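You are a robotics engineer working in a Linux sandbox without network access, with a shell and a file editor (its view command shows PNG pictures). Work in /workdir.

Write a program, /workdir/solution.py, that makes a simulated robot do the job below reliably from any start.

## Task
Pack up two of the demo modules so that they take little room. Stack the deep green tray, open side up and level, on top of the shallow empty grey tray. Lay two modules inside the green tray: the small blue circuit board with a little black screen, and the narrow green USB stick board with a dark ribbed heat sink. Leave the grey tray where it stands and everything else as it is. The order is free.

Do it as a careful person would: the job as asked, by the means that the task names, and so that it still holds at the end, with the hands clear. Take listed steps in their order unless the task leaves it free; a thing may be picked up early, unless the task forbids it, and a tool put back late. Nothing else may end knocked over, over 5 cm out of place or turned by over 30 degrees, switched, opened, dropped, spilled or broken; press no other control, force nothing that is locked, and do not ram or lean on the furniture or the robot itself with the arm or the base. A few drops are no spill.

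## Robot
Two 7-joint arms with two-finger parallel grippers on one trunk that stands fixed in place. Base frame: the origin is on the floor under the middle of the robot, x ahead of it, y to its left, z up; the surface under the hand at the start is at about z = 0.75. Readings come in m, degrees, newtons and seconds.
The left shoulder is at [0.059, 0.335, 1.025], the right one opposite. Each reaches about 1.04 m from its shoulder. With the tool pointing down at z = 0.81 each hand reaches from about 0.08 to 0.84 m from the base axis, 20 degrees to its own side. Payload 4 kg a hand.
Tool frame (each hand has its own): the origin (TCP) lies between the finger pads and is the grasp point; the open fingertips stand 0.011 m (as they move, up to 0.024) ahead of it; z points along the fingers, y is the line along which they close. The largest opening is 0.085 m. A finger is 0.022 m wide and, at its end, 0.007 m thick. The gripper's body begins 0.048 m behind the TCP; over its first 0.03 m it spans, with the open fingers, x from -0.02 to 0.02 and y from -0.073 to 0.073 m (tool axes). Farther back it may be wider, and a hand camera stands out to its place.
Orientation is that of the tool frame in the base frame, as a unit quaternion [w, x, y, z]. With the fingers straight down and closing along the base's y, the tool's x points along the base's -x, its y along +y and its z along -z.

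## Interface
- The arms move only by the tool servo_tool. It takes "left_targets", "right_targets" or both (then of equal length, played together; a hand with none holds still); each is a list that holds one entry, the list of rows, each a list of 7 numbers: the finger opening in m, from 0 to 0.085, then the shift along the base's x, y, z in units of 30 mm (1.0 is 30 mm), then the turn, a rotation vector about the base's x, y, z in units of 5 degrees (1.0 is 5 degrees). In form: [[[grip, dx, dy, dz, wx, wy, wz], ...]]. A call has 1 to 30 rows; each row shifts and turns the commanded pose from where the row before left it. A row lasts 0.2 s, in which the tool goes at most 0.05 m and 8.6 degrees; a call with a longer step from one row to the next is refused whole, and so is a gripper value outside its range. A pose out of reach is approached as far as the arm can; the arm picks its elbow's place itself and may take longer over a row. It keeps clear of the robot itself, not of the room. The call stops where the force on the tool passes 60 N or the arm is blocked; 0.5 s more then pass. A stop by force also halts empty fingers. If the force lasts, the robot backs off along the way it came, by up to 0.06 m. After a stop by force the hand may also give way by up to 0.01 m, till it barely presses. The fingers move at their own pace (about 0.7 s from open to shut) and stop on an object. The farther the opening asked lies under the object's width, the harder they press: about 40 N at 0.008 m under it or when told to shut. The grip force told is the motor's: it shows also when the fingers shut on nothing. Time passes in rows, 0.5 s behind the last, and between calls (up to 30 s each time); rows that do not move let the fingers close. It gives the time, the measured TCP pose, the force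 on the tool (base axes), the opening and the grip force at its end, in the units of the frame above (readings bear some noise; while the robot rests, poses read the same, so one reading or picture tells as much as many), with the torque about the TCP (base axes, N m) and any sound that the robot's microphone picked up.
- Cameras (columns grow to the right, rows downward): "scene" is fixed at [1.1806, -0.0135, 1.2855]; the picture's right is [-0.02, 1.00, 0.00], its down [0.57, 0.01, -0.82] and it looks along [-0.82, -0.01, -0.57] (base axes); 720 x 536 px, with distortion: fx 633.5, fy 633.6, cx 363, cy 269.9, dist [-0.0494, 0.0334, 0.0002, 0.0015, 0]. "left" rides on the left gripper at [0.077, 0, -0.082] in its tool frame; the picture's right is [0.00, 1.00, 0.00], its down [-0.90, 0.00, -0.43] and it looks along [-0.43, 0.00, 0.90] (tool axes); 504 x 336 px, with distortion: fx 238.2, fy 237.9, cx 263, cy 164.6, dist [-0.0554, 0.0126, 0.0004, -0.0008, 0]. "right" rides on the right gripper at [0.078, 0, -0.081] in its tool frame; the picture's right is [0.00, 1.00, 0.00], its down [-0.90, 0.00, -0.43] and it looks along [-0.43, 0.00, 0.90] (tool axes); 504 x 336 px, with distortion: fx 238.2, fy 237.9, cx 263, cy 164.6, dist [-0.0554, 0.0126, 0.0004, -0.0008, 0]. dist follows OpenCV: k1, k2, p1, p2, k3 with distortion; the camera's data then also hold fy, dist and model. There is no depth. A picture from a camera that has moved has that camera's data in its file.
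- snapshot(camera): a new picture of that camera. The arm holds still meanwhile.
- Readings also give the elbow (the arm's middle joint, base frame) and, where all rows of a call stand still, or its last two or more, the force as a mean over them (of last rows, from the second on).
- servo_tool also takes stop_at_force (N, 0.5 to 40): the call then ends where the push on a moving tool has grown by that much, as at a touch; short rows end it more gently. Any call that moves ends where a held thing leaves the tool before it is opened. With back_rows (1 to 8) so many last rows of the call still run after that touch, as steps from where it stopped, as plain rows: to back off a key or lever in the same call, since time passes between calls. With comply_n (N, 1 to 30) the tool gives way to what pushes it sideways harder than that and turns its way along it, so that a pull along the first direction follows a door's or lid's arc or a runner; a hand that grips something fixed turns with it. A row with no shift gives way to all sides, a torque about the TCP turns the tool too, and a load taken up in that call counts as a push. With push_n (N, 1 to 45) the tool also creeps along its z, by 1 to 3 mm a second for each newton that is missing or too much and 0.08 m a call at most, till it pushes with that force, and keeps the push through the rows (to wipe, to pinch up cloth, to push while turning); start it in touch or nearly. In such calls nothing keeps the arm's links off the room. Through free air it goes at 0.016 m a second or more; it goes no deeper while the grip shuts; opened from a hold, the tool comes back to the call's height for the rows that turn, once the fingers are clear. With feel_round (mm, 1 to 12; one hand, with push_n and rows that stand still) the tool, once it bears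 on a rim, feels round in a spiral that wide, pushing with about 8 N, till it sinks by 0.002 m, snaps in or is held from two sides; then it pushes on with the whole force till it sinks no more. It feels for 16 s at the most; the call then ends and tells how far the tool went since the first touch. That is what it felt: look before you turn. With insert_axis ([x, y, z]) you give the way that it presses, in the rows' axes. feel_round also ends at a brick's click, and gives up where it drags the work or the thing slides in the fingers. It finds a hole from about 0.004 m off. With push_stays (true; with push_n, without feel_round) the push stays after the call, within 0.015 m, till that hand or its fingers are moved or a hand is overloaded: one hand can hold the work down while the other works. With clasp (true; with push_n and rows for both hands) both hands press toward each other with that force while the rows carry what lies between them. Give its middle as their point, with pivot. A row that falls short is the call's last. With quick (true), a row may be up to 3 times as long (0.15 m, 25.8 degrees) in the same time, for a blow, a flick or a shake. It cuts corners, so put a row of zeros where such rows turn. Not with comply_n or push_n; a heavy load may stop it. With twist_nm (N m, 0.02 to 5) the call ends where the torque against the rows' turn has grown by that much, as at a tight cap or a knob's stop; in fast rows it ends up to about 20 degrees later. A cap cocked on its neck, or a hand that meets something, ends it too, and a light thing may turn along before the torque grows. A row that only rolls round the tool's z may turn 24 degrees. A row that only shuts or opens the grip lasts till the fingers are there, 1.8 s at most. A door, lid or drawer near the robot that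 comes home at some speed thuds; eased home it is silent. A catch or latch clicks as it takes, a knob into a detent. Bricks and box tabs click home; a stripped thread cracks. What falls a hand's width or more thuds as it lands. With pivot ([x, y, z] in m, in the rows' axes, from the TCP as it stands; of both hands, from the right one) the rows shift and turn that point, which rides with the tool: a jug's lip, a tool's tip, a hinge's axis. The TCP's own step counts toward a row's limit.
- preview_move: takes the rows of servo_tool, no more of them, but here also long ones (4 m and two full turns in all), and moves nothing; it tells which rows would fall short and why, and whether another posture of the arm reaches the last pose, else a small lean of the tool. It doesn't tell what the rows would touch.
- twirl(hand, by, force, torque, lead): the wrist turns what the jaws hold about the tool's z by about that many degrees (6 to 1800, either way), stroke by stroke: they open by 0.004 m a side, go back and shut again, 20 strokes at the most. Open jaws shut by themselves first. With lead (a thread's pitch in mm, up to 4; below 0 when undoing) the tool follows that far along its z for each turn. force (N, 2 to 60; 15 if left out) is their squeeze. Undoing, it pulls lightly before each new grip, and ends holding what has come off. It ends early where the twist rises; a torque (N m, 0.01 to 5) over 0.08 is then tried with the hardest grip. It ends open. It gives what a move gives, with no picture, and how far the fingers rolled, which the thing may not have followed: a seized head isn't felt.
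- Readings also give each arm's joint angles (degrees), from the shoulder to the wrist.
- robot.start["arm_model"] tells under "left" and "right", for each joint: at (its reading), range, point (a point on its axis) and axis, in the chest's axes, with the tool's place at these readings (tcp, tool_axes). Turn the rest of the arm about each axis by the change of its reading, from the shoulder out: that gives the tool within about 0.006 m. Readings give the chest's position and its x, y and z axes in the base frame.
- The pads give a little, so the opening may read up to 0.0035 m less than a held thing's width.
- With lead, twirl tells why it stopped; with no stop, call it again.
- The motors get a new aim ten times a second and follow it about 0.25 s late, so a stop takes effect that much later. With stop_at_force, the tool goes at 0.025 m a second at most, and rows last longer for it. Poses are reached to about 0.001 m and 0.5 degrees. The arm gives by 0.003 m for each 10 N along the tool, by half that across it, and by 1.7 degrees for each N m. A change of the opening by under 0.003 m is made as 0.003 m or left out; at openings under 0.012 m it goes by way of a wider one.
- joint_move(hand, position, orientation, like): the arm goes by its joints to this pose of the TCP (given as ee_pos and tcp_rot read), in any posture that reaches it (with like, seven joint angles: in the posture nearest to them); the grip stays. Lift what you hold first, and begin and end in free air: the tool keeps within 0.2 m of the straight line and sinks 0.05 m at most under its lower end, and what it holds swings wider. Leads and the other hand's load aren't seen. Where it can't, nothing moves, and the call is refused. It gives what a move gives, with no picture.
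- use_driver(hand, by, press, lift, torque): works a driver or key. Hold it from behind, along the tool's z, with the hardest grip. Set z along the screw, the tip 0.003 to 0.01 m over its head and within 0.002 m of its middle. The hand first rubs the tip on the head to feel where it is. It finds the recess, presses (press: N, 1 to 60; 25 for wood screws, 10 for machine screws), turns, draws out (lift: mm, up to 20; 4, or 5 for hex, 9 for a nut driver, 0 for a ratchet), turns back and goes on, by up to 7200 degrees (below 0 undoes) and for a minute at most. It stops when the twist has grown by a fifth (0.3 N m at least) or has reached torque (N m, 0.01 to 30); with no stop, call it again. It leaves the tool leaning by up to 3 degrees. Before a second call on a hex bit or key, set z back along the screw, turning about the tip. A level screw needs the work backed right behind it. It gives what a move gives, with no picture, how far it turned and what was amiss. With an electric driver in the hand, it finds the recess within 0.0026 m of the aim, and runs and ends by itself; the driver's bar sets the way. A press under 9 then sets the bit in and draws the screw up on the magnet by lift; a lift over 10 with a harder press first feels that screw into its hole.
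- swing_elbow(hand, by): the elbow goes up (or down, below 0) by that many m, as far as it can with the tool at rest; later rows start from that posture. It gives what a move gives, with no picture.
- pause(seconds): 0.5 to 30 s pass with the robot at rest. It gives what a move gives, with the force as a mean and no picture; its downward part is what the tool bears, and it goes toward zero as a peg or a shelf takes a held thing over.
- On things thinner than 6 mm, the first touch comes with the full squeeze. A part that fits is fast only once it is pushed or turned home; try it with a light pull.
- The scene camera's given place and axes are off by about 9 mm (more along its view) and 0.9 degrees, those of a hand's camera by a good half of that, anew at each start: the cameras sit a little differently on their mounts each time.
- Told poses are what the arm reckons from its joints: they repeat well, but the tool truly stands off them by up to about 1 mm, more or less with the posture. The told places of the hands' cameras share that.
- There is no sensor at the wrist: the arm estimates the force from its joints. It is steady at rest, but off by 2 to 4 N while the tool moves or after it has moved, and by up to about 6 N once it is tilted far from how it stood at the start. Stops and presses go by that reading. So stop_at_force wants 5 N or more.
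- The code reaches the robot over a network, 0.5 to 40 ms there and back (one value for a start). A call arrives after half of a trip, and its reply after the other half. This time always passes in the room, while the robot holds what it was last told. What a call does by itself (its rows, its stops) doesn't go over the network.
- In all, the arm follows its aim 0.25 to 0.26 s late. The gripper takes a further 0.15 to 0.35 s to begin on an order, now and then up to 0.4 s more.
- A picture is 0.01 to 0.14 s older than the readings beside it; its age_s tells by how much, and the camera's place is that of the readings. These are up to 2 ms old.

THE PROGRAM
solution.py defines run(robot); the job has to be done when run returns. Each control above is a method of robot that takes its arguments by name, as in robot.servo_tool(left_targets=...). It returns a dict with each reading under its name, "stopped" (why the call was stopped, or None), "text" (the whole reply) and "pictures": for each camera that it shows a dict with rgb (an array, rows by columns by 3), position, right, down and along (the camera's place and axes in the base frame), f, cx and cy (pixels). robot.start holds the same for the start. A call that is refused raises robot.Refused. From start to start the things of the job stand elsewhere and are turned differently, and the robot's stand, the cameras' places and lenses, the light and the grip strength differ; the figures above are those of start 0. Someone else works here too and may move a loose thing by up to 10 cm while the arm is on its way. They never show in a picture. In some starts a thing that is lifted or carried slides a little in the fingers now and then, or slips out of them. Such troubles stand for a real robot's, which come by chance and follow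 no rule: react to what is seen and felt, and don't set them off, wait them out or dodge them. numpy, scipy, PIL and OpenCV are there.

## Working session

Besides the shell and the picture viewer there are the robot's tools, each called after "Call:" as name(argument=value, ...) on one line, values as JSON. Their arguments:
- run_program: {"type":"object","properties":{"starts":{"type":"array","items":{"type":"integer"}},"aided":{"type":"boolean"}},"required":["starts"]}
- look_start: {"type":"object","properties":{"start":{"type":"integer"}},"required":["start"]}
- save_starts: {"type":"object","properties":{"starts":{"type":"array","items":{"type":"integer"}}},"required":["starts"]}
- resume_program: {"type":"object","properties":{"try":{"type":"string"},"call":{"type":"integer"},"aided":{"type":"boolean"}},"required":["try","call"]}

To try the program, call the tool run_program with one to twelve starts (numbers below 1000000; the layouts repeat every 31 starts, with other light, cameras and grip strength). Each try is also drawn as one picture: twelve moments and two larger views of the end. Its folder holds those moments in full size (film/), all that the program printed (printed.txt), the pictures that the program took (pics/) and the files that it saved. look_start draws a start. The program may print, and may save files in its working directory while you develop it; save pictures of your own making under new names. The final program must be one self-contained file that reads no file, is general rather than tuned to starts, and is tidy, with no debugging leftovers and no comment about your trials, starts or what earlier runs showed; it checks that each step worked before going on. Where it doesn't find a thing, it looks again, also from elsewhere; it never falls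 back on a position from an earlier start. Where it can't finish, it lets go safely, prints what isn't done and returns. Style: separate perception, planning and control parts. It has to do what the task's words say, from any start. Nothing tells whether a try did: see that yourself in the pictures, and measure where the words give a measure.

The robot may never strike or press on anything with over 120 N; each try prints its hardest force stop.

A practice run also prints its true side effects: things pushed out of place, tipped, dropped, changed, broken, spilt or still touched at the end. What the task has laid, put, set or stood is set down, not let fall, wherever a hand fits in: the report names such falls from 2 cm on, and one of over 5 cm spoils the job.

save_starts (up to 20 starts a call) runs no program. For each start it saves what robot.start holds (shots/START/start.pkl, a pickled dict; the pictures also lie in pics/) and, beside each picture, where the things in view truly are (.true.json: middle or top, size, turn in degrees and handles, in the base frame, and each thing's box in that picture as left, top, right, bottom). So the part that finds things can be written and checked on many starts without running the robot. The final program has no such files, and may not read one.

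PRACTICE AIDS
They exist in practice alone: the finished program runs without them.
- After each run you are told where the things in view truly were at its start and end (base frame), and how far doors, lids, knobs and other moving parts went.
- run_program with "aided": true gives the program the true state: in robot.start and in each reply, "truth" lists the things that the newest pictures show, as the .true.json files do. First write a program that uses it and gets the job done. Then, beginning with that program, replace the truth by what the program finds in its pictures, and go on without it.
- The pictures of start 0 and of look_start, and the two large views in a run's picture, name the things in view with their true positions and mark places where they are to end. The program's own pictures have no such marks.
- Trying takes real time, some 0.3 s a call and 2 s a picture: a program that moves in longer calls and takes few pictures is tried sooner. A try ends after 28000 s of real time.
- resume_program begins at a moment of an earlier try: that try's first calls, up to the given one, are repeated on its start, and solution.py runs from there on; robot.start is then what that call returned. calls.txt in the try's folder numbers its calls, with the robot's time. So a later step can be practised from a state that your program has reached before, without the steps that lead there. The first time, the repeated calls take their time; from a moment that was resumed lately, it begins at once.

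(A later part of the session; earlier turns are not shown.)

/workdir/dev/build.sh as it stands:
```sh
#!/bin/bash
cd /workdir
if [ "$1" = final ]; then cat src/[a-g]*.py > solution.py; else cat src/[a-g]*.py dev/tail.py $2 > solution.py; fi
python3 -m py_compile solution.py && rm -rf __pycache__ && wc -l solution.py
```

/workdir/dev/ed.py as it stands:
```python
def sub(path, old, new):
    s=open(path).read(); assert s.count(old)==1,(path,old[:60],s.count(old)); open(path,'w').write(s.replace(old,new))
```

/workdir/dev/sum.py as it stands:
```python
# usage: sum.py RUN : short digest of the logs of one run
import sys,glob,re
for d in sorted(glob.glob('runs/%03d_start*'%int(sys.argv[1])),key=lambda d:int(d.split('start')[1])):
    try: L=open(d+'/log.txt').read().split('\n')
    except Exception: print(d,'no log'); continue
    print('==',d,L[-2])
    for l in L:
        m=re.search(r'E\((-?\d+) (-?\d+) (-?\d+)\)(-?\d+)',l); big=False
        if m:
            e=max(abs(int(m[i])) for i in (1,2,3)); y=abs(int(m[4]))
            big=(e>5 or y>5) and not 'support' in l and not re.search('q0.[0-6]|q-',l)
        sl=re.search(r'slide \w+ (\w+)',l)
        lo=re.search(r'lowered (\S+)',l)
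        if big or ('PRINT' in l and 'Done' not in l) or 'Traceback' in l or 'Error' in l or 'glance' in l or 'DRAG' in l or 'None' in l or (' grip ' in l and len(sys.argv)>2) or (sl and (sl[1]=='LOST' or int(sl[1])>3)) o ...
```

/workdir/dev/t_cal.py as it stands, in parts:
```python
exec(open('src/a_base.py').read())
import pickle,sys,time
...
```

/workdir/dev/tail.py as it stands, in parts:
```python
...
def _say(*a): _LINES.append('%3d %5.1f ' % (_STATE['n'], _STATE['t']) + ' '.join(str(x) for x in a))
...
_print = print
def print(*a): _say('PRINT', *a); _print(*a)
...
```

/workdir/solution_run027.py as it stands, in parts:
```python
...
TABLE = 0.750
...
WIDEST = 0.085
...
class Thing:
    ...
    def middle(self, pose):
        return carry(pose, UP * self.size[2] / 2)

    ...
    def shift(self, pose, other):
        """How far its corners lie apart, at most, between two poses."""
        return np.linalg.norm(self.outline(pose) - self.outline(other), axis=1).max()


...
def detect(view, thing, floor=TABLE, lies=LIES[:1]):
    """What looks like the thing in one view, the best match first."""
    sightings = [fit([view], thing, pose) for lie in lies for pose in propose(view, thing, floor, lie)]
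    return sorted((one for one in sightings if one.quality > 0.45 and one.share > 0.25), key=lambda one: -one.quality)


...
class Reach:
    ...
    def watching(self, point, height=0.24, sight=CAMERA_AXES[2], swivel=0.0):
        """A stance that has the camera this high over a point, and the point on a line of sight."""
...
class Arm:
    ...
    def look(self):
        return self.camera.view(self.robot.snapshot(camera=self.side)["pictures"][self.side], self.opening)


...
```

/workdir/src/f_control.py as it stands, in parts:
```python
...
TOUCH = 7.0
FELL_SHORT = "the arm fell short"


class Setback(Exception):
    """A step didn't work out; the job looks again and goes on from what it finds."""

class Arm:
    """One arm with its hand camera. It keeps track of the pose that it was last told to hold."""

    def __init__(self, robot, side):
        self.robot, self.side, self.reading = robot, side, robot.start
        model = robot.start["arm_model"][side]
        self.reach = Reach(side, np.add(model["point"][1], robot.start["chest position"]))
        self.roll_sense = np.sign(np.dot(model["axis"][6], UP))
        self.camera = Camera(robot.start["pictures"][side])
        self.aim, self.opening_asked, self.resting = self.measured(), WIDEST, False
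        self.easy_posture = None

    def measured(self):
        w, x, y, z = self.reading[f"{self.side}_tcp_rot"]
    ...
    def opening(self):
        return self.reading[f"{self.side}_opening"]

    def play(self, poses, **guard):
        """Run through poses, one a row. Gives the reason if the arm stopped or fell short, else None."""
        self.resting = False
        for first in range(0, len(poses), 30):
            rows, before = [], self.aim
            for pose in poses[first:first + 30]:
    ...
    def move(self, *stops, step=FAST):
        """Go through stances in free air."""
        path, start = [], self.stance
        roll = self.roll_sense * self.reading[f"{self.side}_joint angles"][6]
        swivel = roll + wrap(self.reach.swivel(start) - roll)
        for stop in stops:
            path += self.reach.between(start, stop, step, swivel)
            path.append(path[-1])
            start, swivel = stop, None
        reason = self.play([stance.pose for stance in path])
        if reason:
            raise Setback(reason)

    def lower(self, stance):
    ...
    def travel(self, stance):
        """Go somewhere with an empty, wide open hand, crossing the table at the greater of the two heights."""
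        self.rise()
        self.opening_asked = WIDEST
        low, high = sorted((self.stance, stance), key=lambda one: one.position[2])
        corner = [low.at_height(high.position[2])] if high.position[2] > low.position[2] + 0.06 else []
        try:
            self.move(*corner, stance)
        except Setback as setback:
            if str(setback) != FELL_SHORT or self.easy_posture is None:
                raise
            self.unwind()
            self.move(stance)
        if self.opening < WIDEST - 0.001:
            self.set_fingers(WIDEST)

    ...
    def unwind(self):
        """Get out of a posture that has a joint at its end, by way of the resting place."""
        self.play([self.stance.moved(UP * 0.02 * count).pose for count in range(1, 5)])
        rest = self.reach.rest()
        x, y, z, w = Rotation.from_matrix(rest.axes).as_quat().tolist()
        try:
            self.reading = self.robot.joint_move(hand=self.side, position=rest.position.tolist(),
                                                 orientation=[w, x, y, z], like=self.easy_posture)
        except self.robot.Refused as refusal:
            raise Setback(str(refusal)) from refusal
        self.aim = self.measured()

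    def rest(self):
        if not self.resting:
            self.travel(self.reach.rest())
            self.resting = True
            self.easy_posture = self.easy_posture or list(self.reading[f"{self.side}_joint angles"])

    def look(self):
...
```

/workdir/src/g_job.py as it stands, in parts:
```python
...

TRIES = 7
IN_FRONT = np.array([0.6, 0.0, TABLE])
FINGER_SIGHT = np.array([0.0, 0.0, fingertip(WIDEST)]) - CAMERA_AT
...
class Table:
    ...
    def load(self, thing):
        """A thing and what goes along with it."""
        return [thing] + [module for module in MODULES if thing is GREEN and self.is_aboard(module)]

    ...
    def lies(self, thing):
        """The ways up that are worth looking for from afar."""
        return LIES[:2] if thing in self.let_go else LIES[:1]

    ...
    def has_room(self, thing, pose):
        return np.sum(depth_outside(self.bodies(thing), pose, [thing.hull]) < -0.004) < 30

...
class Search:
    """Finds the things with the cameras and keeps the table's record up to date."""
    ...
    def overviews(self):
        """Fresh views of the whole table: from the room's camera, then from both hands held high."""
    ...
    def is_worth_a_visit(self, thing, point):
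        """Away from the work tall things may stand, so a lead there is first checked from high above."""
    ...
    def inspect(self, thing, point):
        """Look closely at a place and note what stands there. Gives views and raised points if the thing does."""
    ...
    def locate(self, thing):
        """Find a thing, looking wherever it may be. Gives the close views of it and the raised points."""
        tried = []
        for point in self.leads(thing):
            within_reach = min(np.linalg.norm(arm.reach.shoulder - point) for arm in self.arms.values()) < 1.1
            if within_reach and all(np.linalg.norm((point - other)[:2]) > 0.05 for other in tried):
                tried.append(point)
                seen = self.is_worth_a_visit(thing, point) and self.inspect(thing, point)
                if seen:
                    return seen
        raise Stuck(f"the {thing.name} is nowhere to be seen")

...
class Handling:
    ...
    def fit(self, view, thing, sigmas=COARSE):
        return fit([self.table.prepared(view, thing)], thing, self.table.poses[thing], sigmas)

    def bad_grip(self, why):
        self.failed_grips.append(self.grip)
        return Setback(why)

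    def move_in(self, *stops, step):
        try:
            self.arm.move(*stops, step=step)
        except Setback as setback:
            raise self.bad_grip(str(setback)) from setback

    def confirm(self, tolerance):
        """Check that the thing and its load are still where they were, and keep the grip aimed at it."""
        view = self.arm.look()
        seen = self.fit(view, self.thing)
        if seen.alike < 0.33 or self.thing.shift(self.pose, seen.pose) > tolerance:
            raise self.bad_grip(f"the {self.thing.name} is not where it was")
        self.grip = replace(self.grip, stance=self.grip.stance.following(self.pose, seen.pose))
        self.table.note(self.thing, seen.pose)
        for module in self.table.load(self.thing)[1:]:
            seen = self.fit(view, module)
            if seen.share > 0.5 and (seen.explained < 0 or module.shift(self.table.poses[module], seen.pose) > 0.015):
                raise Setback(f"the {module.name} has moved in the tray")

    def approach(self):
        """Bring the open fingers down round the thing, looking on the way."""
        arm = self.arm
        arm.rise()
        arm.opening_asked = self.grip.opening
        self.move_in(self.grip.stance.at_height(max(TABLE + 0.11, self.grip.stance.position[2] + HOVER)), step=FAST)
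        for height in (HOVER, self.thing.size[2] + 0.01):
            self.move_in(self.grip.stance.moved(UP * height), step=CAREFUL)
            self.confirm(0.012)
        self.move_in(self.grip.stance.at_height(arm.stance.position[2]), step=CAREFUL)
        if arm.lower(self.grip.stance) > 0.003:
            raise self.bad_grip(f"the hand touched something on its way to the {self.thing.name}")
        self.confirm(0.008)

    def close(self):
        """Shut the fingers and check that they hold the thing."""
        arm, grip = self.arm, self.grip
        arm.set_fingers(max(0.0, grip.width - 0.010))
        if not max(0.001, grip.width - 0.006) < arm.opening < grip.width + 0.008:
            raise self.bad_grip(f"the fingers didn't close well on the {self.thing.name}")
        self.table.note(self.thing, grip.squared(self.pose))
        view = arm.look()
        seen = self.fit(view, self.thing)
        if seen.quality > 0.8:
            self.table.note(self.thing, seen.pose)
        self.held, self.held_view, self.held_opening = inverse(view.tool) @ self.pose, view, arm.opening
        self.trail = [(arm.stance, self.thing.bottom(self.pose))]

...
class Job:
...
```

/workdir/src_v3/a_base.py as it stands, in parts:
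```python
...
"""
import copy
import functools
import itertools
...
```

Call:
save_starts(starts=[260,261,262,263,264,265,266,267,268,269,270,271,272,273,274,275,276,277,278,279])

```text
shots/260: start.pkl, pics/000_scene.true.json, pics/000_right.true.json, pics/000_left.true.json
shots/261: start.pkl, pics/000_scene.true.json, pics/000_right.true.json, pics/000_left.true.json
shots/262: start.pkl, pics/000_scene.true.json, pics/000_right.true.json, pics/000_left.true.json
shots/263: start.pkl, pics/000_scene.true.json, pics/000_right.true.json, pics/000_left.true.json
shots/264: start.pkl, pics/000_scene.true.json, pics/000_right.true.json, pics/000_left.true.json
shots/265: start.pkl, pics/000_scene.true.json, pics/000_right.true.json, pics/000_left.true.json
shots/266: start.pkl, pics/000_scene.true.json, pics/000_right.true.json, pics/000_left.true.json
shots/267: start.pkl, pics/000_scene.true.json, pics/000_right.true.json, pics/000_left.true.json
shots/268: start.pkl, pics/000_scene.true.json, pics/000_right.true.json, pics/000_left.true.json
shots/269: start.pkl, pics/000_scene.true.json, pics/000_right.true.json, pics/000_left.true.json
shots/270: start.pkl, pics/000_scene.true.json, pics/000_right.true.json, pics/000_left.true.json
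shots/271: start.pkl, pics/000_scene.true.json, pics/000_right.true.json, pics/000_left.true.json
shots/272: start.pkl, pics/000_scene.true.json, pics/000_right.true.json, pics/000_left.true.json
shots/273: start.pkl, pics/000_scene.true.json, pics/000_right.true.json, pics/000_left.true.json
shots/274: start.pkl, pics/000_scene.true.json, pics/000_right.true.json, pics/000_left.true.json
shots/275: start.pkl, pics/000_scene.true.json, pics/000_right.true.json, pics/000_left.true.json
shots/276: start.pkl, pics/000_scene.true.json, pics/000_right.true.json, pics/000_left.true.json
shots/277: start.pkl, pics/000_scene.true.json, pics/000_right.true.json, pics/000_left.true.json
shots/278: start.pkl, pics/000_scene.true.json, pics/000_right.true.json, pics/000_left.true.json
shots/279: start.pkl, pics/000_scene.true.json, pics/000_right.true.json, pics/000_left.true.json
```

```bash
cd /workdir; python3 - <<'E'
import pickle,glob,numpy as np
R=[]
for f in sorted(glob.glob('shots/*/start.pkl'),key=lambda f:int(f.split('/')[1])):
    s=pickle.load(open(f,'rb')); n=int(f.split('/')[1])
    for side in ('left','right'):
        j=np.array(s[side+'_joint angles']); R.append([*j,*s[side+'_ee_pos']])
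        if abs(j[0])>55 or j[1]<10 or abs(j[2])>90 or abs(j[4])>50 or j[5]<50: print(n,side,s[side+'_ee_pos'],j.tolist())
R=np.array(R); print(len(R)); R[:,8]=abs(R[:,8]); print(R.min(0),R.max(0), (R[:,6]<0).mean())
E
```

```text
129 left [0.4674, 0.2777, 1.0573] [136.1, -45.4, 80.8, 89.5, 45.1, 96.9, 127.7]
276 left [0.4673, 0.2784, 1.0414] [135.9, -47.1, 80.5, 92.0, 46.6, 95.4, 126.1]
230
[-4.390e+01 -4.710e+01 -8.470e+01  6.800e+01 -3.970e+01  6.720e+01
 -1.596e+02  3.702e-01  8.300e-03  9.532e-01] [136.1     47.3     80.8     93.2     46.6     96.9    155.9      0.5762
   0.6164   1.0637] 0.06086956521739131
```

```bash
cd /workdir; cat > /tmp/e.py <<'E'
exec(open('dev/ed.py').read())
f='src/f_control.py'
sub(f,'''FELL_SHORT = "the arm fell short"
''','''FELL_SHORT = "the arm fell short"
EASY_POSTURE = [0.0, 20.0, 0.0, 100.0, 0.0, 50.0, 0.0]
''')
sub(f,'''        self.easy_posture = None

''','''
''')
sub(f,'''        return self.reading[f"{self.side}_opening"]

''','''        return self.reading[f"{self.side}_opening"]

    @property
    def joints(self):
        return np.array(self.reading[f"{self.side}_joint angles"])

''')
sub(f,'''self.roll_sense * self.reading[f"{self.side}_joint angles"][6]''','''self.roll_sense * self.joints[6]''')
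sub(f,'''        self.opening_asked = WIDEST
        low, high =''','''        self.opening_asked = WIDEST
        if np.abs(self.joints[[0, 2, 4]]).max() > 120:
            self.unwind()
        low, high =''')
sub(f,'''            if str(setback) != FELL_SHORT or self.easy_posture is None:
''','''            if str(setback) != FELL_SHORT:
''')
sub(f,'''        """Get out of a posture that has a joint at its end, by way of the resting place."""''',
'''        """Get out of a posture that has a joint near its end, by way of the resting place."""''')
sub(f,'''like=self.easy_posture)
        except self.robot.Refused as refusal:
            raise Setback(str(refusal)) from refusal
''','''like=EASY_POSTURE)
        except self.robot.Refused as refusal:
            print(f"The {self.side} arm keeps its posture: {refusal}")
''')
sub(f,'''            self.easy_posture = self.easy_posture or list(self.reading[f"{self.side}_joint angles"])
''','')
E
python3 /tmp/e.py; cat > dev/x_unw.py <<'E'
def _run(robot):
    job = Job(robot)
    for arm in job.search.arms.values():
        _print(arm.side, 'start', arm.joints)
        arm.rest(); _print(' rest', arm.joints, arm.reading['t'])
    for arm in job.search.arms.values():
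        arm.travel(arm.reach.watching(np.array([0.85, 0.1, 0.75]))); _print(' watch', arm.joints, arm.reading['t'])
        arm.unwind(); _print(' unwound', arm.joints, arm.reading['t'], arm.reading['stopped'])
E
dev/build.sh dev dev/x_unw.py
```

```text
1827 solution.py
```

Call:
run_program(starts=[129,276], aided=true)

```text
start 129: the program ran to its end; ended at 37 s after 10 calls; force stops 0; side effects: none; picture: runs/035_start129/film.png
truly, at the start (base frame, m): green dice tray middle [0.568, 0.023, 0.764], turned 172.0 degrees; grey plate tray middle [0.567, -0.218, 0.756], turned -138.0 degrees; blue signer board middle [0.855, 0.208, 0.759], turned 165.0 degrees; green dice tray top [0.568, 0.023, 0.752], turned -98.0 degrees; green stick miner middle [0.669, 0.258, 0.758], turned 0.0 degrees
truly, at the end (base frame, m): green dice tray middle [0.568, 0.023, 0.764], turned 172.0 degrees; grey plate tray middle [0.567, -0.218, 0.756], turned -138.0 degrees; blue signer board middle [0.855, 0.208, 0.759], turned 165.0 degrees; green dice tray top [0.568, 0.023, 0.752], turned -98.0 degrees; green stick miner middle [0.669, 0.258, 0.758], turned 0.0 degrees; spray bottle middle [0.56, -0.725, 0.885], turned -90.0 degrees
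truly, parts that move: cased miner fan turns from 0 (shut) to 360 (open) degrees: 0 at the start, 0 to 0 on the way, 0 at the end
left start [136.1 -45.4  80.8  89.5  45.1  96.9 127.7]
 rest [-13.1   2.7   1.2 104.9  -3.1  62.9  15.2] 9.8
right start [  8.9  22.8 -32.3  80.3  12.1  80.3 138.8]
 rest [-13.3   2.5   2.6 105.   -3.4  63.1  17.3] 15.5
 watch [14.9 60.6 -4.4 40.8  4.7 55.7 -2.5] 20.4
 unwound [-12.7   2.5   1.2 105.3  -2.5  62.3  14.9] 25.8 None
 watch [26.3 64.3 -8.  38.   9.5 45.9 -3.8] 31.3
 unwound [-14.2   2.4   1.6 105.3  -3.1  62.5  16.9] 36.8 None

start 276: the program ran to its end; ended at 37 s after 10 calls; force stops 0; side effects: none; picture: runs/035_start276/film.png
truly, at the start (base frame, m): green dice tray middle [0.717, 0.04, 0.764], turned 84.0 degrees; grey plate tray middle [0.642, -0.247, 0.756], turned -127.0 degrees; blue signer board middle [0.973, 0.238, 0.759], turned -71.0 degrees; green dice tray top [0.717, 0.04, 0.752], turned 174.0 degrees; green stick miner middle [0.669, 0.208, 0.758], turned 0.0 degrees
truly, at the end (base frame, m): green dice tray middle [0.717, 0.04, 0.764], turned 84.0 degrees; grey plate tray middle [0.642, -0.247, 0.756], turned -127.0 degrees; blue signer board middle [0.973, 0.238, 0.759], turned -71.0 degrees; green dice tray top [0.717, 0.04, 0.752], turned 174.0 degrees; green stick miner middle [0.669, 0.208, 0.758], turned 0.0 degrees; spray bottle trigger middle [0.56, -0.738, 0.975], turned to -0.0 degrees (shut 0.0, open 20.0); spray bottle middle [0.56, -0.775, 0.885], turned -90.0 degrees
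truly, parts that move: spray bottle trigger turns from 0 (shut) to 20 (open) degrees: -0 at the start, -0 to -0 on the way, -0 at the end; cased miner fan turns from 0 (shut) to 360 (open) degrees: 0 at the start, 0 to 0 on the way, 0 at the end; bare miner board fan turns from 0 (shut) to 360 (open) degrees: 0 at the start, 0 to 0 on the way, 0 at the end; wallet on key slides from 0 (shut) to 1 (open) mm: -0 at the start, -0 to -0 on the way, -0 at the end
left start [135.9 -47.1  80.5  92.   46.6  95.4 126.1]
 rest [-12.4   2.6   1.3 105.1  -2.3  62.6  14.3] 9.7
right start [  8.3  22.1 -31.3  83.   11.6  78.  139.9]
 rest [-12.6   2.8   3.3 104.8  -3.2  63.1  17. ] 15.4
 watch [15.  60.7 -4.4 40.7  5.  55.9 -2.7] 20.4
 unwound [-15.2   2.5  -1.  105.2  -2.8  62.3  15.2] 25.8 None
 watch [26.2 64.6 -7.7 37.7  8.7 46.1 -3.1] 31.5
 unwound [-14.1   2.6   1.7 105.1  -3.   62.7  17.1] 36.9 None
```

```bash
cd /workdir; cat > /tmp/e.py <<'E'
exec(open('dev/ed.py').read())
f='src/g_job.py'
sub(f,'''    def confirm(self, tolerance):
        """Check that the thing and its load are still where they were, and keep the grip aimed at it."""
        view = self.arm.look()
''','''    def confirm(self, view, tolerance):
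        """Check that the thing is still where it was, and keep the grip aimed at it."""
''')
sub(f,'''        for module in self.table.load(self.thing)[1:]:
            seen = self.fit(view, module)
            if seen.share > 0.5 and (seen.explained < 0 or module.shift(self.table.poses[module], seen.pose) > 0.015):
                raise Setback(f"the {module.name} has moved in the tray")
''','''
    def confirm_load(self, view):
        """Check that what lies in the tray hasn't moved, maybe into the way of a finger."""
        for module in self.table.load(self.thing)[1:]:
            seen = self.fit(view, module)
            if seen.share > 0.5 and (seen.explained < 0 or module.shift(self.table.poses[module], seen.pose) > 0.02):
                raise self.bad_grip(f"the {module.name} has moved in the tray")
''')
sub(f,'''            self.confirm(0.012)
''','''            view = arm.look()
            self.confirm(view, 0.012)
            self.confirm_load(view)
''')
sub(f,'''        self.confirm(0.008)
''','''        self.confirm(arm.look(), 0.008)
''')
sub(f,'TRIES = 7\n','TRIES = 15\n')
E
python3 /tmp/e.py; awk 'length>120' src/*.py; grep -n "TRIES" src/g_job.py; grep -h "confirm_load\|fit confirm stick\|fit confirm board" runs/029*/log.txt | wc -l
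```

```text
7:TRIES = 15
404:        for _ in range(TRIES):
479:        for count in range(4 * TRIES):
485:                hopeful = [one for one in self.table.undone() if tries[one] < TRIES and times_stuck[one] < 3]
179
```

```bash
cd /workdir; cp -r src src_v4; dev/build.sh dev
```

```text
1823 solution.py
```

Call:
run_program(starts=[129,276,121,300,301,302,303,304], aided=true)

```text
start 129: the program ran to its end; ended at 318 s after 267 calls; force stops 0; side effects: none; picture: runs/036_start129/film.png
truly, at the start (base frame, m): green dice tray middle [0.568, 0.023, 0.764], turned 172.0 degrees; grey plate tray middle [0.567, -0.218, 0.756], turned -138.0 degrees; blue signer board middle [0.855, 0.208, 0.759], turned 165.0 degrees; green dice tray top [0.568, 0.023, 0.752], turned -98.0 degrees; green stick miner middle [0.669, 0.258, 0.758], turned 0.0 degrees
truly, at the end (base frame, m): green dice tray middle [0.567, -0.216, 0.776], turned 133.0 degrees; grey plate tray middle [0.567, -0.218, 0.756], turned -138.0 degrees; blue signer board middle [0.603, -0.209, 0.772], turned 133.0 degrees; green dice tray top [0.567, -0.216, 0.764], turned -137.0 degrees; green stick miner middle [0.539, -0.21, 0.772], turned 46.0 degrees; grey signer memory card middle [0.622, -0.23, 0.768], turned 43.0 degrees; spray bottle middle [0.56, -0.725, 0.885], turned -90.0 degrees
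truly, parts that move: cased miner fan turns from 0 (shut) to 360 (open) degrees: 0 at the start, 0 to 0 on the way, 0 at the end; signer select button slides from 0 (shut) to 0 (open) mm: -0 at the start, -0 to -0 on the way, -0 at the end; touchscreen wallet side button slides from 0 (shut) to 0 (open) mm: -0 at the start, -0 to -0 on the way, -0 at the end; cased miner reset button slides from 0 (shut) to 1 (open) mm: -0 at the start, -0 to -0 on the way, -0 at the end; cased miner page button slides from 0 (shut) to 1 (open) mm: -0 at the start, -0 to -0 on the way, -0 at the end; signer c key slides from 0 (shut) to 0 (open) mm: -0 at the start, -0 to -0 on the way, -0 at the end; signer b key slides from 0 (shut) to 0 (open) mm: -0 at the start, -0 to -0 on the way, -0 at the end; signer a key slides from 0 (shut) to 0 (open) mm: -0 at the start, -0 to -0 on the way, -0 at the end
Setback: the USB stick board has moved in the tray.
Setback: the green tray slipped out of the fingers.
Done: both modules lie in the green tray, which stands on the grey tray.

start 276: the program ran to its end; ended at 224 s after 184 calls; force stops 0; side effects: none; picture: runs/036_start276/film.png
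truly, at the start (base frame, m): green dice tray middle [0.717, 0.04, 0.764], turned 84.0 degrees; grey plate tray middle [0.642, -0.247, 0.756], turned -127.0 degrees; blue signer board middle [0.973, 0.238, 0.759], turned -71.0 degrees; green dice tray top [0.717, 0.04, 0.752], turned 174.0 degrees; green stick miner middle [0.669, 0.208, 0.758], turned 0.0 degrees
truly, at the end (base frame, m): green dice tray middle [0.645, -0.244, 0.776], turned 53.0 degrees; grey plate tray middle [0.642, -0.247, 0.756], turned -127.0 degrees; blue signer board middle [0.664, -0.259, 0.772], turned -128.0 degrees; green dice tray top [0.645, -0.244, 0.764], turned 143.0 degrees; green stick miner middle [0.631, -0.219, 0.772], turned -38.0 degrees; spray bottle trigger middle [0.56, -0.738, 0.975], turned to -0.0 degrees (shut 0.0, open 20.0); spray bottle middle [0.56, -0.775, 0.885], turned -90.0 degrees
truly, parts that move: spray bottle trigger turns from 0 (shut) to 20 (open) degrees: -0 at the start, -0 to -0 on the way, -0 at the end; centre punch tip slides from 0 (shut) to 12 (open) mm: -0 at the start, -0 to -0 on the way, -0 at the end; cased miner fan turns from 0 (shut) to 360 (open) degrees: 0 at the start, 0 to 0 on the way, 0 at the end; touchscreen wallet side button slides from 0 (shut) to 0 (open) mm: -0 at the start, -0 to -0 on the way, -0 at the end; signer select button slides from 0 (shut) to 0 (open) mm: -0 at the start, -0 to -0 on the way, -0 at the end; wallet on key slides from 0 (shut) to 1 (open) mm: -0 at the start, -0 to -0 on the way, -0 at the end; bare miner board fan turns from 0 (shut) to 360 (open) degrees: 0 at the start, 0 to 0 on the way, 0 at the end; signer c key slides from 0 (shut) to 0 (open) mm: -0 at the start, -0 to -0 on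 the way, -0 at the end
Done: both modules lie in the green tray, which stands on the grey tray.

start 121: the program ran to its end; ended at 280 s after 233 calls; force stops 0; side effects: none; picture: runs/036_start121/film.png
truly, at the start (base frame, m): green dice tray middle [0.717, 0.04, 0.764], turned 84.0 degrees; grey plate tray middle [0.642, -0.247, 0.756], turned -127.0 degrees; blue signer board middle [0.973, 0.238, 0.759], turned -71.0 degrees; green dice tray top [0.717, 0.04, 0.752], turned 174.0 degrees; green stick miner middle [0.669, 0.208, 0.758], turned 0.0 degrees; laminated guide board middle [0.857, 0.33, 0.752], turned 180.0 degrees; black touchscreen wallet middle [0.866, -0.137, 0.756], turned -169.0 degrees; round power plug middle [0.859, -0.235, 0.755], turned 90.0 degrees; orange opening pick middle [0.877, -0.104, 0.751], turned 176.0 degrees; clear usb dongle middle [0.908, -0.077, 0.755], turned 68.0 degrees
truly, at the end (base frame, m): green dice tray middle [0.643, -0.247, 0.776], turned 53.0 degrees; grey plate tray middle [0.642, -0.247, 0.756], turned -127.0 degrees; blue signer board middle [0.669, -0.246, 0.772], turned -38.0 degrees; green dice tray top [0.643, -0.247, 0.764], turned 143.0 degrees; green stick miner middle [0.613, -0.255, 0.772], turned -131.0 degrees; spray bottle trigger middle [0.56, -0.738, 0.975], turned to -0.0 degrees (shut 0.0, open 20.0); spray bottle middle [0.56, -0.775, 0.885], turned -90.0 degrees
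truly, parts that move: spray bottle trigger turns from 0 (shut) to 20 (open) degrees: -0 at the start, -0 to -0 on the way, -0 at the end; centre punch tip slides from 0 (shut) to 12 (open) mm: -0 at the start, -0 to -0 on the way, -0 at the end; cased miner fan turns from 0 (shut) to 360 (open) degrees: 0 at the start, 0 to 0 on the way, 0 at the end; touchscreen wallet side button slides from 0 (shut) to 0 (open) mm: -0 at the start, -0 to -0 on the way, -0 at the end; signer select button slides from 0 (shut) to 0 (open) mm: -0 at the start, -0 to -0 on the way, -0 at the end; bare miner board fan turns from 0 (shut) to 360 (open) degrees: 0 at the start, 0 to 0 on the way, 0 at the end; signer c key slides from 0 (shut) to 0 (open) mm: -0 at the start, -0 to -0 on the way, -0 at the end; signer b key slides from 0 (shut) to 0 (open) mm: -0 at the start, -0 to -0 on the way, -0 at the end
Setback: the blue board slipped out of the fingers.
Done: both modules lie in the green tray, which stands on the grey tray.

start 300: the program ran to its end; ended at 277 s after 241 calls; force stops 0; side effects: none; picture: runs/036_start300/film.png
truly, at the start (base frame, m): green dice tray middle [0.704, 0.021, 0.764], turned -134.0 degrees; grey plate tray middle [0.755, -0.302, 0.756], turned 113.0 degrees; blue signer board middle [0.902, 0.128, 0.759], turned 81.0 degrees; green dice tray top [0.704, 0.021, 0.752], turned -44.0 degrees; green stick miner middle [0.719, 0.258, 0.758], turned 0.0 degrees
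truly, at the end (base frame, m): green dice tray middle [0.758, -0.303, 0.776], turned -157.0 degrees; grey plate tray middle [0.755, -0.302, 0.756], turned 113.0 degrees; blue signer board middle [0.767, -0.328, 0.772], turned 23.0 degrees; green dice tray top [0.758, -0.303, 0.764], turned -67.0 degrees; green stick miner middle [0.756, -0.275, 0.772], turned -68.0 degrees; spray bottle middle [0.61, -0.725, 0.885], turned -90.0 degrees; grey signer memory card middle [0.741, -0.339, 0.768], turned -67.0 degrees
truly, parts that move: centre punch tip slides from 0 (shut) to 12 (open) mm: -0 at the start, -0 to -0 on the way, -0 at the end; signer select button slides from 0 (shut) to 0 (open) mm: -0 at the start, -0 to -0 on the way, -0 at the end; cased miner fan turns from 0 (shut) to 360 (open) degrees: 0 at the start, 0 to 0 on the way, 0 at the end; touchscreen wallet side button slides from 0 (shut) to 0 (open) mm: -0 at the start, -0 to -0 on the way, -0 at the end; cased miner reset button slides from 0 (shut) to 1 (open) mm: -0 at the start, -0 to -0 on the way, -0 at the end; cased miner page button slides from 0 (shut) to 1 (open) mm: -0 at the start, -0 to -0 on the way, -0 at the end; signer a key slides from 0 (shut) to 0 (open) mm: -0 at the start, -0 to -0 on the way, -0 at the end; signer b key slides from 0 (shut) to 0 (open) mm: -0 at the start, -0 to -0 on the way, -0 at the end
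Setback: the USB stick board slipped out of the fingers.
Done: both modules lie in the green tray, which stands on the grey tray.

start 301: the program ran to its end; ended at 234 s after 189 calls; force stops 0; side effects: none; picture: runs/036_start301/film.png
truly, at the start (base frame, m): green dice tray middle [0.606, -0.145, 0.764], turned 7.0 degrees; grey plate tray middle [0.552, -0.328, 0.756], turned 2.0 degrees; blue signer board middle [0.856, 0.162, 0.759], turned 113.0 degrees; green dice tray top [0.606, -0.145, 0.752], turned 97.0 degrees; green stick miner middle [0.669, 0.208, 0.758], turned 0.0 degrees
truly, at the end (base frame, m): green dice tray middle [0.555, -0.329, 0.776], turned 3.0 degrees; blue signer board middle [0.583, -0.303, 0.772], turned 93.0 degrees; green dice tray top [0.555, -0.329, 0.764], turned 93.0 degrees; green stick miner middle [0.532, -0.317, 0.772], turned 2.0 degrees; signer a key middle [0.578, -0.327, 0.78], slid to -0.0 (shut 0.0, open 0.0); signer b key middle [0.584, -0.326, 0.78], slid to -0.0 (shut 0.0, open 0.0); signer c key middle [0.591, -0.326, 0.78], slid to -0.0 (shut 0.0, open 0.0); grey signer memory card middle [0.584, -0.331, 0.768], turned 3.0 degrees; spray bottle trigger middle [0.56, -0.738, 0.975], turned to -0.0 degrees (shut 0.0, open 20.0); spray bottle middle [0.56, -0.775, 0.885], turned -90.0 degrees
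truly, parts that move: spray bottle trigger turns from 0 (shut) to 20 (open) degrees: -0 at the start, -0 to -0 on the way, -0 at the end; wallet down key slides from 0 (shut) to 1 (open) mm: -0 at the start, -0 to -0 on the way, -0 at the end; wallet ok key slides from 0 (shut) to 1 (open) mm: -0 at the start, -0 to -0 on the way, -0 at the end; wallet on key slides from 0 (shut) to 1 (open) mm: -0 at the start, -0 to -0 on the way, -0 at the end; cased miner fan turns from 0 (shut) to 360 (open) degrees: 0 at the start, 0 to 0 on the way, 0 at the end; signer select button slides from 0 (shut) to 0 (open) mm: -0 at the start, -0 to -0 on the way, -0 at the end; touchscreen wallet side button slides from 0 (shut) to 0 (open) mm: -0 at the start, -0 to -0 on the way, -0 at the end; cased miner reset button slides from 0 (shut) to 1 (open) mm: -0 at the start, -0 to -0 on the way, -0 at the end
Done: both modules lie in the green tray, which stands on the grey tray.

start 302: the program ran to its end; ended at 219 s after 183 calls; force stops 0; side effects: none; picture: runs/036_start302/film.png
truly, at the start (base frame, m): green dice tray middle [0.58, -0.009, 0.764], turned -44.0 degrees; grey plate tray middle [0.609, -0.404, 0.756], turned -9.0 degrees; blue signer board middle [0.767, 0.095, 0.759], turned 127.0 degrees; green dice tray top [0.58, -0.009, 0.752], turned 46.0 degrees; green stick miner middle [0.619, 0.208, 0.758], turned 0.0 degrees; round power plug middle [0.809, -0.235, 0.755], turned 90.0 degrees; black touchscreen wallet middle [0.816, -0.137, 0.756], turned -169.0 degrees; orange opening pick middle [0.827, -0.104, 0.751], turned 176.0 degrees; clear usb dongle middle [0.858, -0.077, 0.755], turned 68.0 degrees; white charging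 plug middle [0.811, -0.435, 0.754], turned 90.0 degrees
truly, at the end (base frame, m): green dice tray middle [0.615, -0.405, 0.776], turned -9.0 degrees; grey plate tray middle [0.609, -0.404, 0.756], turned -9.0 degrees; blue signer board middle [0.642, -0.381, 0.772], turned 172.0 degrees; green dice tray top [0.615, -0.405, 0.764], turned 81.0 degrees; green stick miner middle [0.597, -0.431, 0.772], turned 82.0 degrees; grey signer memory card middle [0.67, -0.385, 0.768], turned 82.0 degrees; spray bottle middle [0.51, -0.775, 0.885], turned -90.0 degrees
truly, parts that move: wallet down key slides from 0 (shut) to 1 (open) mm: -0 at the start, -0 to -0 on the way, -0 at the end; cased miner fan turns from 0 (shut) to 360 (open) degrees: 0 at the start, 0 to 0 on the way, 0 at the end; wallet on key slides from 0 (shut) to 1 (open) mm: -0 at the start, -0 to -0 on the way, -0 at the end; wallet ok key slides from 0 (shut) to 1 (open) mm: -0 at the start, -0 to -0 on the way, -0 at the end; touchscreen wallet side button slides from 0 (shut) to 0 (open) mm: -0 at the start, -0 to -0 on the way, -0 at the end; wallet f key slides from 0 (shut) to 1 (open) mm: -0 at the start, -0 to -0 on the way, -0 at the end; centre punch tip slides from 0 (shut) to 12 (open) mm: -0 at the start, -0 to -0 on the way, -0 at the end; cased miner reset button slides from 0 (shut) to 1 (open) mm: -0 at the start, -0 to -0 on the way, -0 at the end
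Done: both modules lie in the green tray, which stands on the grey tray.

start 303: the program ran to its end; ended at 217 s after 181 calls; force stops 0; side effects: none; picture: runs/036_start303/film.png
truly, at the start (base frame, m): green dice tray middle [0.591, -0.067, 0.764], turned 84.0 degrees; grey plate tray middle [0.565, -0.349, 0.756], turned 80.0 degrees; blue signer board middle [0.813, 0.106, 0.759], turned -88.0 degrees; green dice tray top [0.591, -0.067, 0.752], turned 174.0 degrees; green stick miner middle [0.669, 0.208, 0.758], turned 0.0 degrees; round power plug middle [0.859, -0.235, 0.755], turned 90.0 degrees; white charging plug middle [0.861, -0.435, 0.754], turned 90.0 degrees; black touchscreen wallet middle [0.866, -0.137, 0.756], turned -169.0 degrees; chip card reader middle [0.85, -0.516, 0.771], turned 180.0 degrees; laminated guide board middle [0.857, 0.33, 0.752], turned 180.0 degrees
truly, at the end (base frame, m): green dice tray middle [0.565, -0.351, 0.776], turned 80.0 degrees; grey plate tray middle [0.565, -0.349, 0.756], turned 80.0 degrees; blue signer board middle [0.596, -0.337, 0.772], turned -100.0 degrees; green dice tray top [0.565, -0.351, 0.764], turned 170.0 degrees; green stick miner middle [0.545, -0.336, 0.772], turned -11.0 degrees; spray bottle middle [0.56, -0.775, 0.885], turned -90.0 degrees
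truly, parts that move: wallet down key slides from 0 (shut) to 1 (open) mm: -0 at the start, -0 to -0 on the way, -0 at the end; wallet ok key slides from 0 (shut) to 1 (open) mm: -0 at the start, -0 to -0 on the way, -0 at the end; wallet on key slides from 0 (shut) to 1 (open) mm: -0 at the start, -0 to -0 on the way, -0 at the end; centre punch tip slides from 0 (shut) to 12 (open) mm: -0 at the start, -0 to -0 on the way, -0 at the end; cased miner fan turns from 0 (shut) to 360 (open) degrees: 0 at the start, 0 to 0 on the way, 0 at the end; wallet f key slides from 0 (shut) to 1 (open) mm: -0 at the start, -0 to -0 on the way, -0 at the end; touchscreen wallet side button slides from 0 (shut) to 0 (open) mm: -0 at the start, -0 to -0 on the way, -0 at the end; signer select button slides from 0 (shut) to 0 (open) mm: -0 at the start, -0 to -0 on the way, -0 at the end
Done: both modules lie in the green tray, which stands on the grey tray.

start 304: the program ran to its end; ended at 238 s after 181 calls; force stops 0; side effects: none; picture: runs/036_start304/film.png
truly, at the start (base frame, m): green dice tray middle [0.625, -0.003, 0.764], turned 78.0 degrees; grey plate tray middle [0.619, -0.29, 0.756], turned -145.0 degrees; blue signer board middle [0.892, 0.058, 0.759], turned 92.0 degrees; green dice tray top [0.625, -0.003, 0.752], turned 168.0 degrees; green stick miner middle [0.669, 0.208, 0.758], turned 0.0 degrees; round power plug middle [0.859, -0.235, 0.755], turned 90.0 degrees; black touchscreen wallet middle [0.866, -0.137, 0.756], turned -169.0 degrees
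truly, at the end (base frame, m): green dice tray middle [0.617, -0.288, 0.776], turned 125.0 degrees; grey plate tray middle [0.619, -0.29, 0.756], turned -145.0 degrees; blue signer board middle [0.637, -0.277, 0.772], turned 125.0 degrees; green dice tray top [0.617, -0.288, 0.764], turned -145.0 degrees; green stick miner middle [0.585, -0.299, 0.772], turned 34.0 degrees; grey signer memory card middle [0.653, -0.301, 0.768], turned 35.0 degrees; spray bottle middle [0.56, -0.775, 0.885], turned -90.0 degrees
truly, parts that move: wallet down key slides from 0 (shut) to 1 (open) mm: -0 at the start, -0 to -0 on the way, -0 at the end; wallet ok key slides from 0 (shut) to 1 (open) mm: -0 at the start, -0 to -0 on the way, -0 at the end; wallet on key slides from 0 (shut) to 1 (open) mm: -0 at the start, -0 to -0 on the way, -0 at the end; cased miner fan turns from 0 (shut) to 360 (open) degrees: 0 at the start, 0 to 0 on the way, 0 at the end; touchscreen wallet side button slides from 0 (shut) to 0 (open) mm: -0 at the start, -0 to -0 on the way, -0 at the end; wallet f key slides from 0 (shut) to 1 (open) mm: -0 at the start, -0 to -0 on the way, -0 at the end; centre punch tip slides from 0 (shut) to 12 (open) mm: -0 at the start, -0 to -0 on the way, -0 at the end; signer select button slides from 0 (shut) to 0 (open) mm: -0 at the start, -0 to -0 on the way, -0 at the end
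Done: both modules lie in the green tray, which stands on the grey tray.
```

```bash
cd /workdir; python3 dev/sum.py 36 | cut -c1-130 | head -50; echo; grep -h "confirm_load" runs/036*/log.txt | awk '{print $5,$6,$7,$8}' | sort -k2 | head -5; grep -B3 -A4 "has moved in" runs/036_start129/log.txt | cut -c1-120
```

```text
== runs/036_start121 233 280.5 END pics 98
 53  71.3 PRINT Setback: the blue board slipped out of the fingers.
 65  79.1    measure 6 board q0.78 s0.92 (876 157 758) y105 l0 E(-1 -3 -1)-179 T0
 65  79.1    measure 6 board q0.78 s0.92 (876 157 758) y105 l0 E(-1 -3 -1)-179 T0
146 184.9    slide stick 11 (687 137 789) y52 l6 E(3 1 3)4 T89
157 197.2   lowered 11.4 F[1.0, 1.4, 1.0] 
176 224.2  calibrate 2 False (0 0 0) 
== runs/036_start129 267 318.2 END pics 112
150 196.6 PRINT Setback: the USB stick board has moved in the tray.
197 244.9 PRINT Setback: the green tray slipped out of the fingers.
239 288.6    slide green 5 (578 -62 793) y60 l0 E(0 1 -1)1 T1
243 292.2    slide green 10 (576 -112 789) y54 l1 E(1 1 -2)0 T2
== runs/036_start276 184 223.9 END pics 77
127 166.7  calibrate 2 False (0 0 0) 
== runs/036_start300 241 277.3 END pics 102
103 119.8 PRINT Setback: the USB stick board slipped out of the fingers.
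115 127.7    measure 6 stick q0.83 s0.80 (634 185 759) y88 l180 E(2 -0 1)180 T90
117 138.2    measure 1 stick q0.83 s0.85 (633 187 759) y88 l180 E(1 2 1)-180 T90
127 144.8    measure 6 stick q0.79 s0.87 (633 187 759) y88 l180 E(1 2 1)-180 T90
127 144.8    measure 6 stick q0.79 s0.87 (633 187 759) y88 l180 E(1 2 1)-180 T90
127 144.8    measure 6 stick q0.79 s0.87 (633 187 759) y88 l180 E(1 2 1)-180 T90
127 144.8    measure 6 stick q0.79 s0.87 (633 187 759) y88 l180 E(1 2 1)-180 T90
140 167.3    slide stick 0 (630 186 796) y88 l180 E(-2 -0 -0)-179 T90
142 169.0    slide stick 0 (633 181 795) y94 l180 E(-1 -0 0)-179 T90
144 170.9    slide stick 0 (635 168 795) y109 l180 E(-1 -1 0)-179 T90
146 172.8    slide stick 0 (639 155 795) y123 l180 E(-0 0 0)-179 T90
148 174.5    slide stick 0 (643 141 795) y138 l180 E(0 -0 -1)-179 T90
150 176.3    slide stick 0 (648 125 796) y153 l180 E(0 0 -0)-179 T90
152 178.1    slide stick 0 (655 109 795) y167 l180 E(1 0 -0)-179 T90
154 179.9    slide stick 0 (662 93 796) y-178 l180 E(1 1 -0)-179 T90
156 181.9    slide stick 4 (670 77 793) y-163 l179 E(0 1 -0)-179 T89
158 183.6    slide stick 0 (670 77 796) y-163 l179 E(0 1 -0)-179 T89
160 185.4    slide stick 0 (680 62 796) y-149 l179 E(0 1 0)-180 T89
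162 187.3    slide stick 0 (692 47 795) y-134 l180 E(-0 1 -1)-179 T90
179 203.8    measure 6 stick q0.92 s0.87 (692 46 761) y-134 l180 E(1 0 1)-179 T90
197 231.7    fit confirm_load stick q0.82 s0.75 d0 (694 44 761) y-134 l180 E(3 -2 1)-179 T90
199 233.1    fit confirm_load stick q0.83 s0.67 d1 (694 44 761) y-134 l180 E(3 -2 1)-179 T90
217 249.4    slide green 4 (742 -198 792) y30 l0 E(1 0 -1)0 T1
240 270.5    measure 6 stick q0.93 s0.88 (759 -276 773) y-158 l180 E(3 -1 1)-180 T90
== runs/036_start301 189 233.5 END pics 79
== runs/036_start302 183 218.9 END pics 77
== runs/036_start303 181 217.1 END pics 76
== runs/036_start304 181 237.8 END pics 76
 85 111.4  grip left (672 189 777) h270 t0 w26 o44 sq0 gap20 [20s]

board q0.41 s0.93 d1
stick q0.48 s0.73 d34
board q0.48 s0.93 d0
board q0.49 s0.92 d1
board q0.54 s0.91 d1
150 196.6    fit confirm green q0.95 s0.60 d1 (568 22 764) y82 l0 E(0 -1 0)0 T0
150 196.6    fit confirm_load board q0.90 s0.91 d1 (591 47 760) y172 l0 E(1 -1 0)0 T0
150 196.6    fit confirm_load stick q0.48 s0.73 d34 (552 8 760) y149 l0 E(12 9 0)-23 T90
150 196.6 PRINT Setback: the USB stick board has moved in the tray.
150 196.6  inspect green (568 22 764)
153 200.3    measure 1 green q0.94 s0.77 (568 24 764) y82 l0 E(0 1 0)-0 T0
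163 206.0    measure 6 green q0.95 s0.77 (568 24 764) y82 l0 E(0 1 0)-0 T0
163 206.0    measure 6 board q0.96 s0.96 (591 48 760) y172 l0 E(1 -0 0)-0 T0
```

```bash
cd /workdir; cat > /tmp/e.py <<'E'
exec(open('dev/ed.py').read())
f='src/f_control.py'
sub(f,'''class Arm:
''','''class FellShort(Setback):
    """The arm didn't get to where it was sent, though nothing stopped it."""


class Arm:
''')
sub(f,'''            raise Setback(reason)
''','''            raise FellShort(reason) if reason == FELL_SHORT else Setback(reason)
''')
sub(f,'''        except Setback as setback:
            if str(setback) != FELL_SHORT:
                raise
            self.unwind()
''','''        except FellShort:
            self.unwind()
''')
sub('src/g_job.py','''                seen = self.is_worth_a_visit(thing, point) and self.inspect(thing, point)
                if seen:
                    return seen
''','''                with contextlib.suppress(FellShort):
                    seen = self.is_worth_a_visit(thing, point) and self.inspect(thing, point)
                    if seen:
                        return seen
''')
sub('src/a_base.py','import copy\n','import contextlib\nimport copy\n')
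E
python3 /tmp/e.py; sed -n '/    def travel/,/def drag/p' src/f_control.py; dev/build.sh dev
```

```text
    def travel(self, stance):
        """Go somewhere with an empty, wide open hand, crossing the table at the greater of the two heights."""
        self.rise()
        self.opening_asked = WIDEST
        if np.abs(self.joints[[0, 2, 4]]).max() > 120:
            self.unwind()
        low, high = sorted((self.stance, stance), key=lambda one: one.position[2])
        corner = [low.at_height(high.position[2])] if high.position[2] > low.position[2] + 0.06 else []
        try:
            self.move(*corner, stance)
        except FellShort:
            self.unwind()
            self.move(stance)
        if self.opening < WIDEST - 0.001:
            self.set_fingers(WIDEST)

    def drag(self, start, goal):
1827 solution.py
```

```bash
cd /workdir; cat > dev/x_blind.py <<'E'
_leads = Search.leads
_ov = Search.overviews
_cache = []
def _ov2(s):
    if not _cache: _cache.extend(list(_ov(s))[1:]); _say('OVERVIEWS', len(_cache))
    yield from _cache
def _leads2(s, thing):
    keep = s.first_views
    if thing not in s.table.poses and thing not in s.table.let_go:
        for view in s.overviews():
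            poses = [one.pose for one in detect(view, thing, TABLE, s.table.lies(thing))]
            yield from [thing.middle(pose) for pose in poses if s.table.has_room(thing, pose)][:2]
    else: yield from _leads(s, thing)
Search.overviews = _ov2; Search.leads = _leads2
E
dev/build.sh dev dev/x_blind.py
```

```text
1841 solution.py
```

Call:
run_program(starts=[123,126], aided=true)

```text
start 123: the program ran to its end; ended at 285 s after 230 calls; force stops 0; side effects: none; picture: runs/037_start123/film.png
truly, at the start (base frame, m): green dice tray middle [0.578, 0.316, 0.764], turned 84.0 degrees; grey plate tray middle [0.827, 0.14, 0.756], turned -172.0 degrees; blue signer board middle [0.721, 0.663, 0.759], turned -123.0 degrees; green dice tray top [0.578, 0.316, 0.752], turned 174.0 degrees; green stick miner middle [0.397, 0.621, 0.758], turned 45.0 degrees; laminated guide board middle [0.443, 0.84, 0.752], turned -135.0 degrees; grey signer memory card middle [0.737, 0.687, 0.755], turned 147.0 degrees; cased miner middle [0.709, 0.763, 0.772], turned -120.0 degrees; cased miner fan middle [0.719, 0.782, 0.784], turned to 0.0 degrees (shut 0.0, open 360.0)
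truly, at the end (base frame, m): green dice tray middle [0.829, 0.141, 0.776], turned 8.0 degrees; blue signer board middle [0.805, 0.118, 0.772], turned 97.0 degrees; green dice tray top [0.829, 0.141, 0.764], turned 98.0 degrees; green stick miner middle [0.855, 0.156, 0.772], turned 7.0 degrees
truly, parts that move: cased miner fan turns from 0 (shut) to 360 (open) degrees: 0 at the start, 0 to 0 on the way, 0 at the end; wallet on key slides from 0 (shut) to 1 (open) mm: -0 at the start, -0 to -0 on the way, -0 at the end; bare miner board fan turns from 0 (shut) to 360 (open) degrees: 0 at the start, 0 to 0 on the way, 0 at the end; spray bottle trigger turns from 0 (shut) to 20 (open) degrees: -0 at the start, -0 to -0 on the way, -0 at the end; wallet ok key slides from 0 (shut) to 1 (open) mm: -0 at the start, -0 to -0 on the way, -0 at the end; wallet f key slides from 0 (shut) to 1 (open) mm: -0 at the start, -0 to -0 on the way, -0 at the end; touchscreen wallet side button slides from 0 (shut) to 0 (open) mm: -0 at the start, -0 to -0 on the way, -0 at the end; signer select button slides from 0 (shut) to 0 (open) mm: -0 at the start, -0 to -0 on the way, -0 at the end
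Done: both modules lie in the green tray, which stands on the grey tray.

start 126: the program ran to its end; ended at 264 s after 217 calls; force stops 0; side effects: none; picture: runs/037_start126/film.png
truly, at the start (base frame, m): green dice tray middle [0.571, -0.083, 0.764], turned 27.0 degrees; grey plate tray middle [0.58, -0.326, 0.756], turned 165.0 degrees; blue signer board middle [0.838, 0.097, 0.759], turned -76.0 degrees; green dice tray top [0.571, -0.083, 0.752], turned 117.0 degrees; green stick miner middle [0.669, 0.258, 0.758], turned 0.0 degrees; grey signer memory card middle [0.831, 0.125, 0.755], turned -166.0 degrees; touchscreen wallet side button middle [0.831, -0.057, 0.757], slid to -0.0 (shut 0.0, open 0.0); spray bottle trigger middle [0.56, -0.688, 0.975], turned to -0.0 degrees (shut 0.0, open 20.0)
truly, at the end (base frame, m): green dice tray middle [0.582, -0.32, 0.776], turned 75.0 degrees; blue signer board middle [0.566, -0.296, 0.772], turned -17.0 degrees; green dice tray top [0.582, -0.32, 0.764], turned 165.0 degrees; green stick miner middle [0.586, -0.348, 0.772], turned 75.0 degrees; spray bottle trigger middle [0.56, -0.688, 0.975], turned to -0.0 degrees (shut 0.0, open 20.0); signer select button middle [0.588, -0.303, 0.782], slid to -0.0 (shut 0.0, open 0.0); spray bottle middle [0.56, -0.725, 0.885], turned -90.0 degrees
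truly, parts that move: touchscreen wallet side button slides from 0 (shut) to 0 (open) mm: -0 at the start, -0 to -0 on the way, -0 at the end; spray bottle trigger turns from 0 (shut) to 20 (open) degrees: -0 at the start, -0 to -0 on the way, -0 at the end; centre punch tip slides from 0 (shut) to 12 (open) mm: -0 at the start, -0 to -0 on the way, -0 at the end; wallet on key slides from 0 (shut) to 1 (open) mm: -0 at the start, -0 to -0 on the way, -0 at the end; cased miner fan turns from 0 (shut) to 360 (open) degrees: 0 at the start, 0 to 0 on the way, 0 at the end; wallet ok key slides from 0 (shut) to 1 (open) mm: -0 at the start, -0 to -0 on the way, -0 at the end; signer select button slides from 0 (shut) to 0 (open) mm: -0 at the start, -0 to -0 on the way, -0 at the end; cased miner reset button slides from 0 (shut) to 1 (open) mm: -0 at the start, -0 to -0 on the way, -0 at the end
Done: both modules lie in the green tray, which stands on the grey tray.
```

```bash
cd /workdir; dev/build.sh dev; df -h /workdir | tail -1
```

```text
1827 solution.py
/dev/vda        252G   11G   71G  13% /
```

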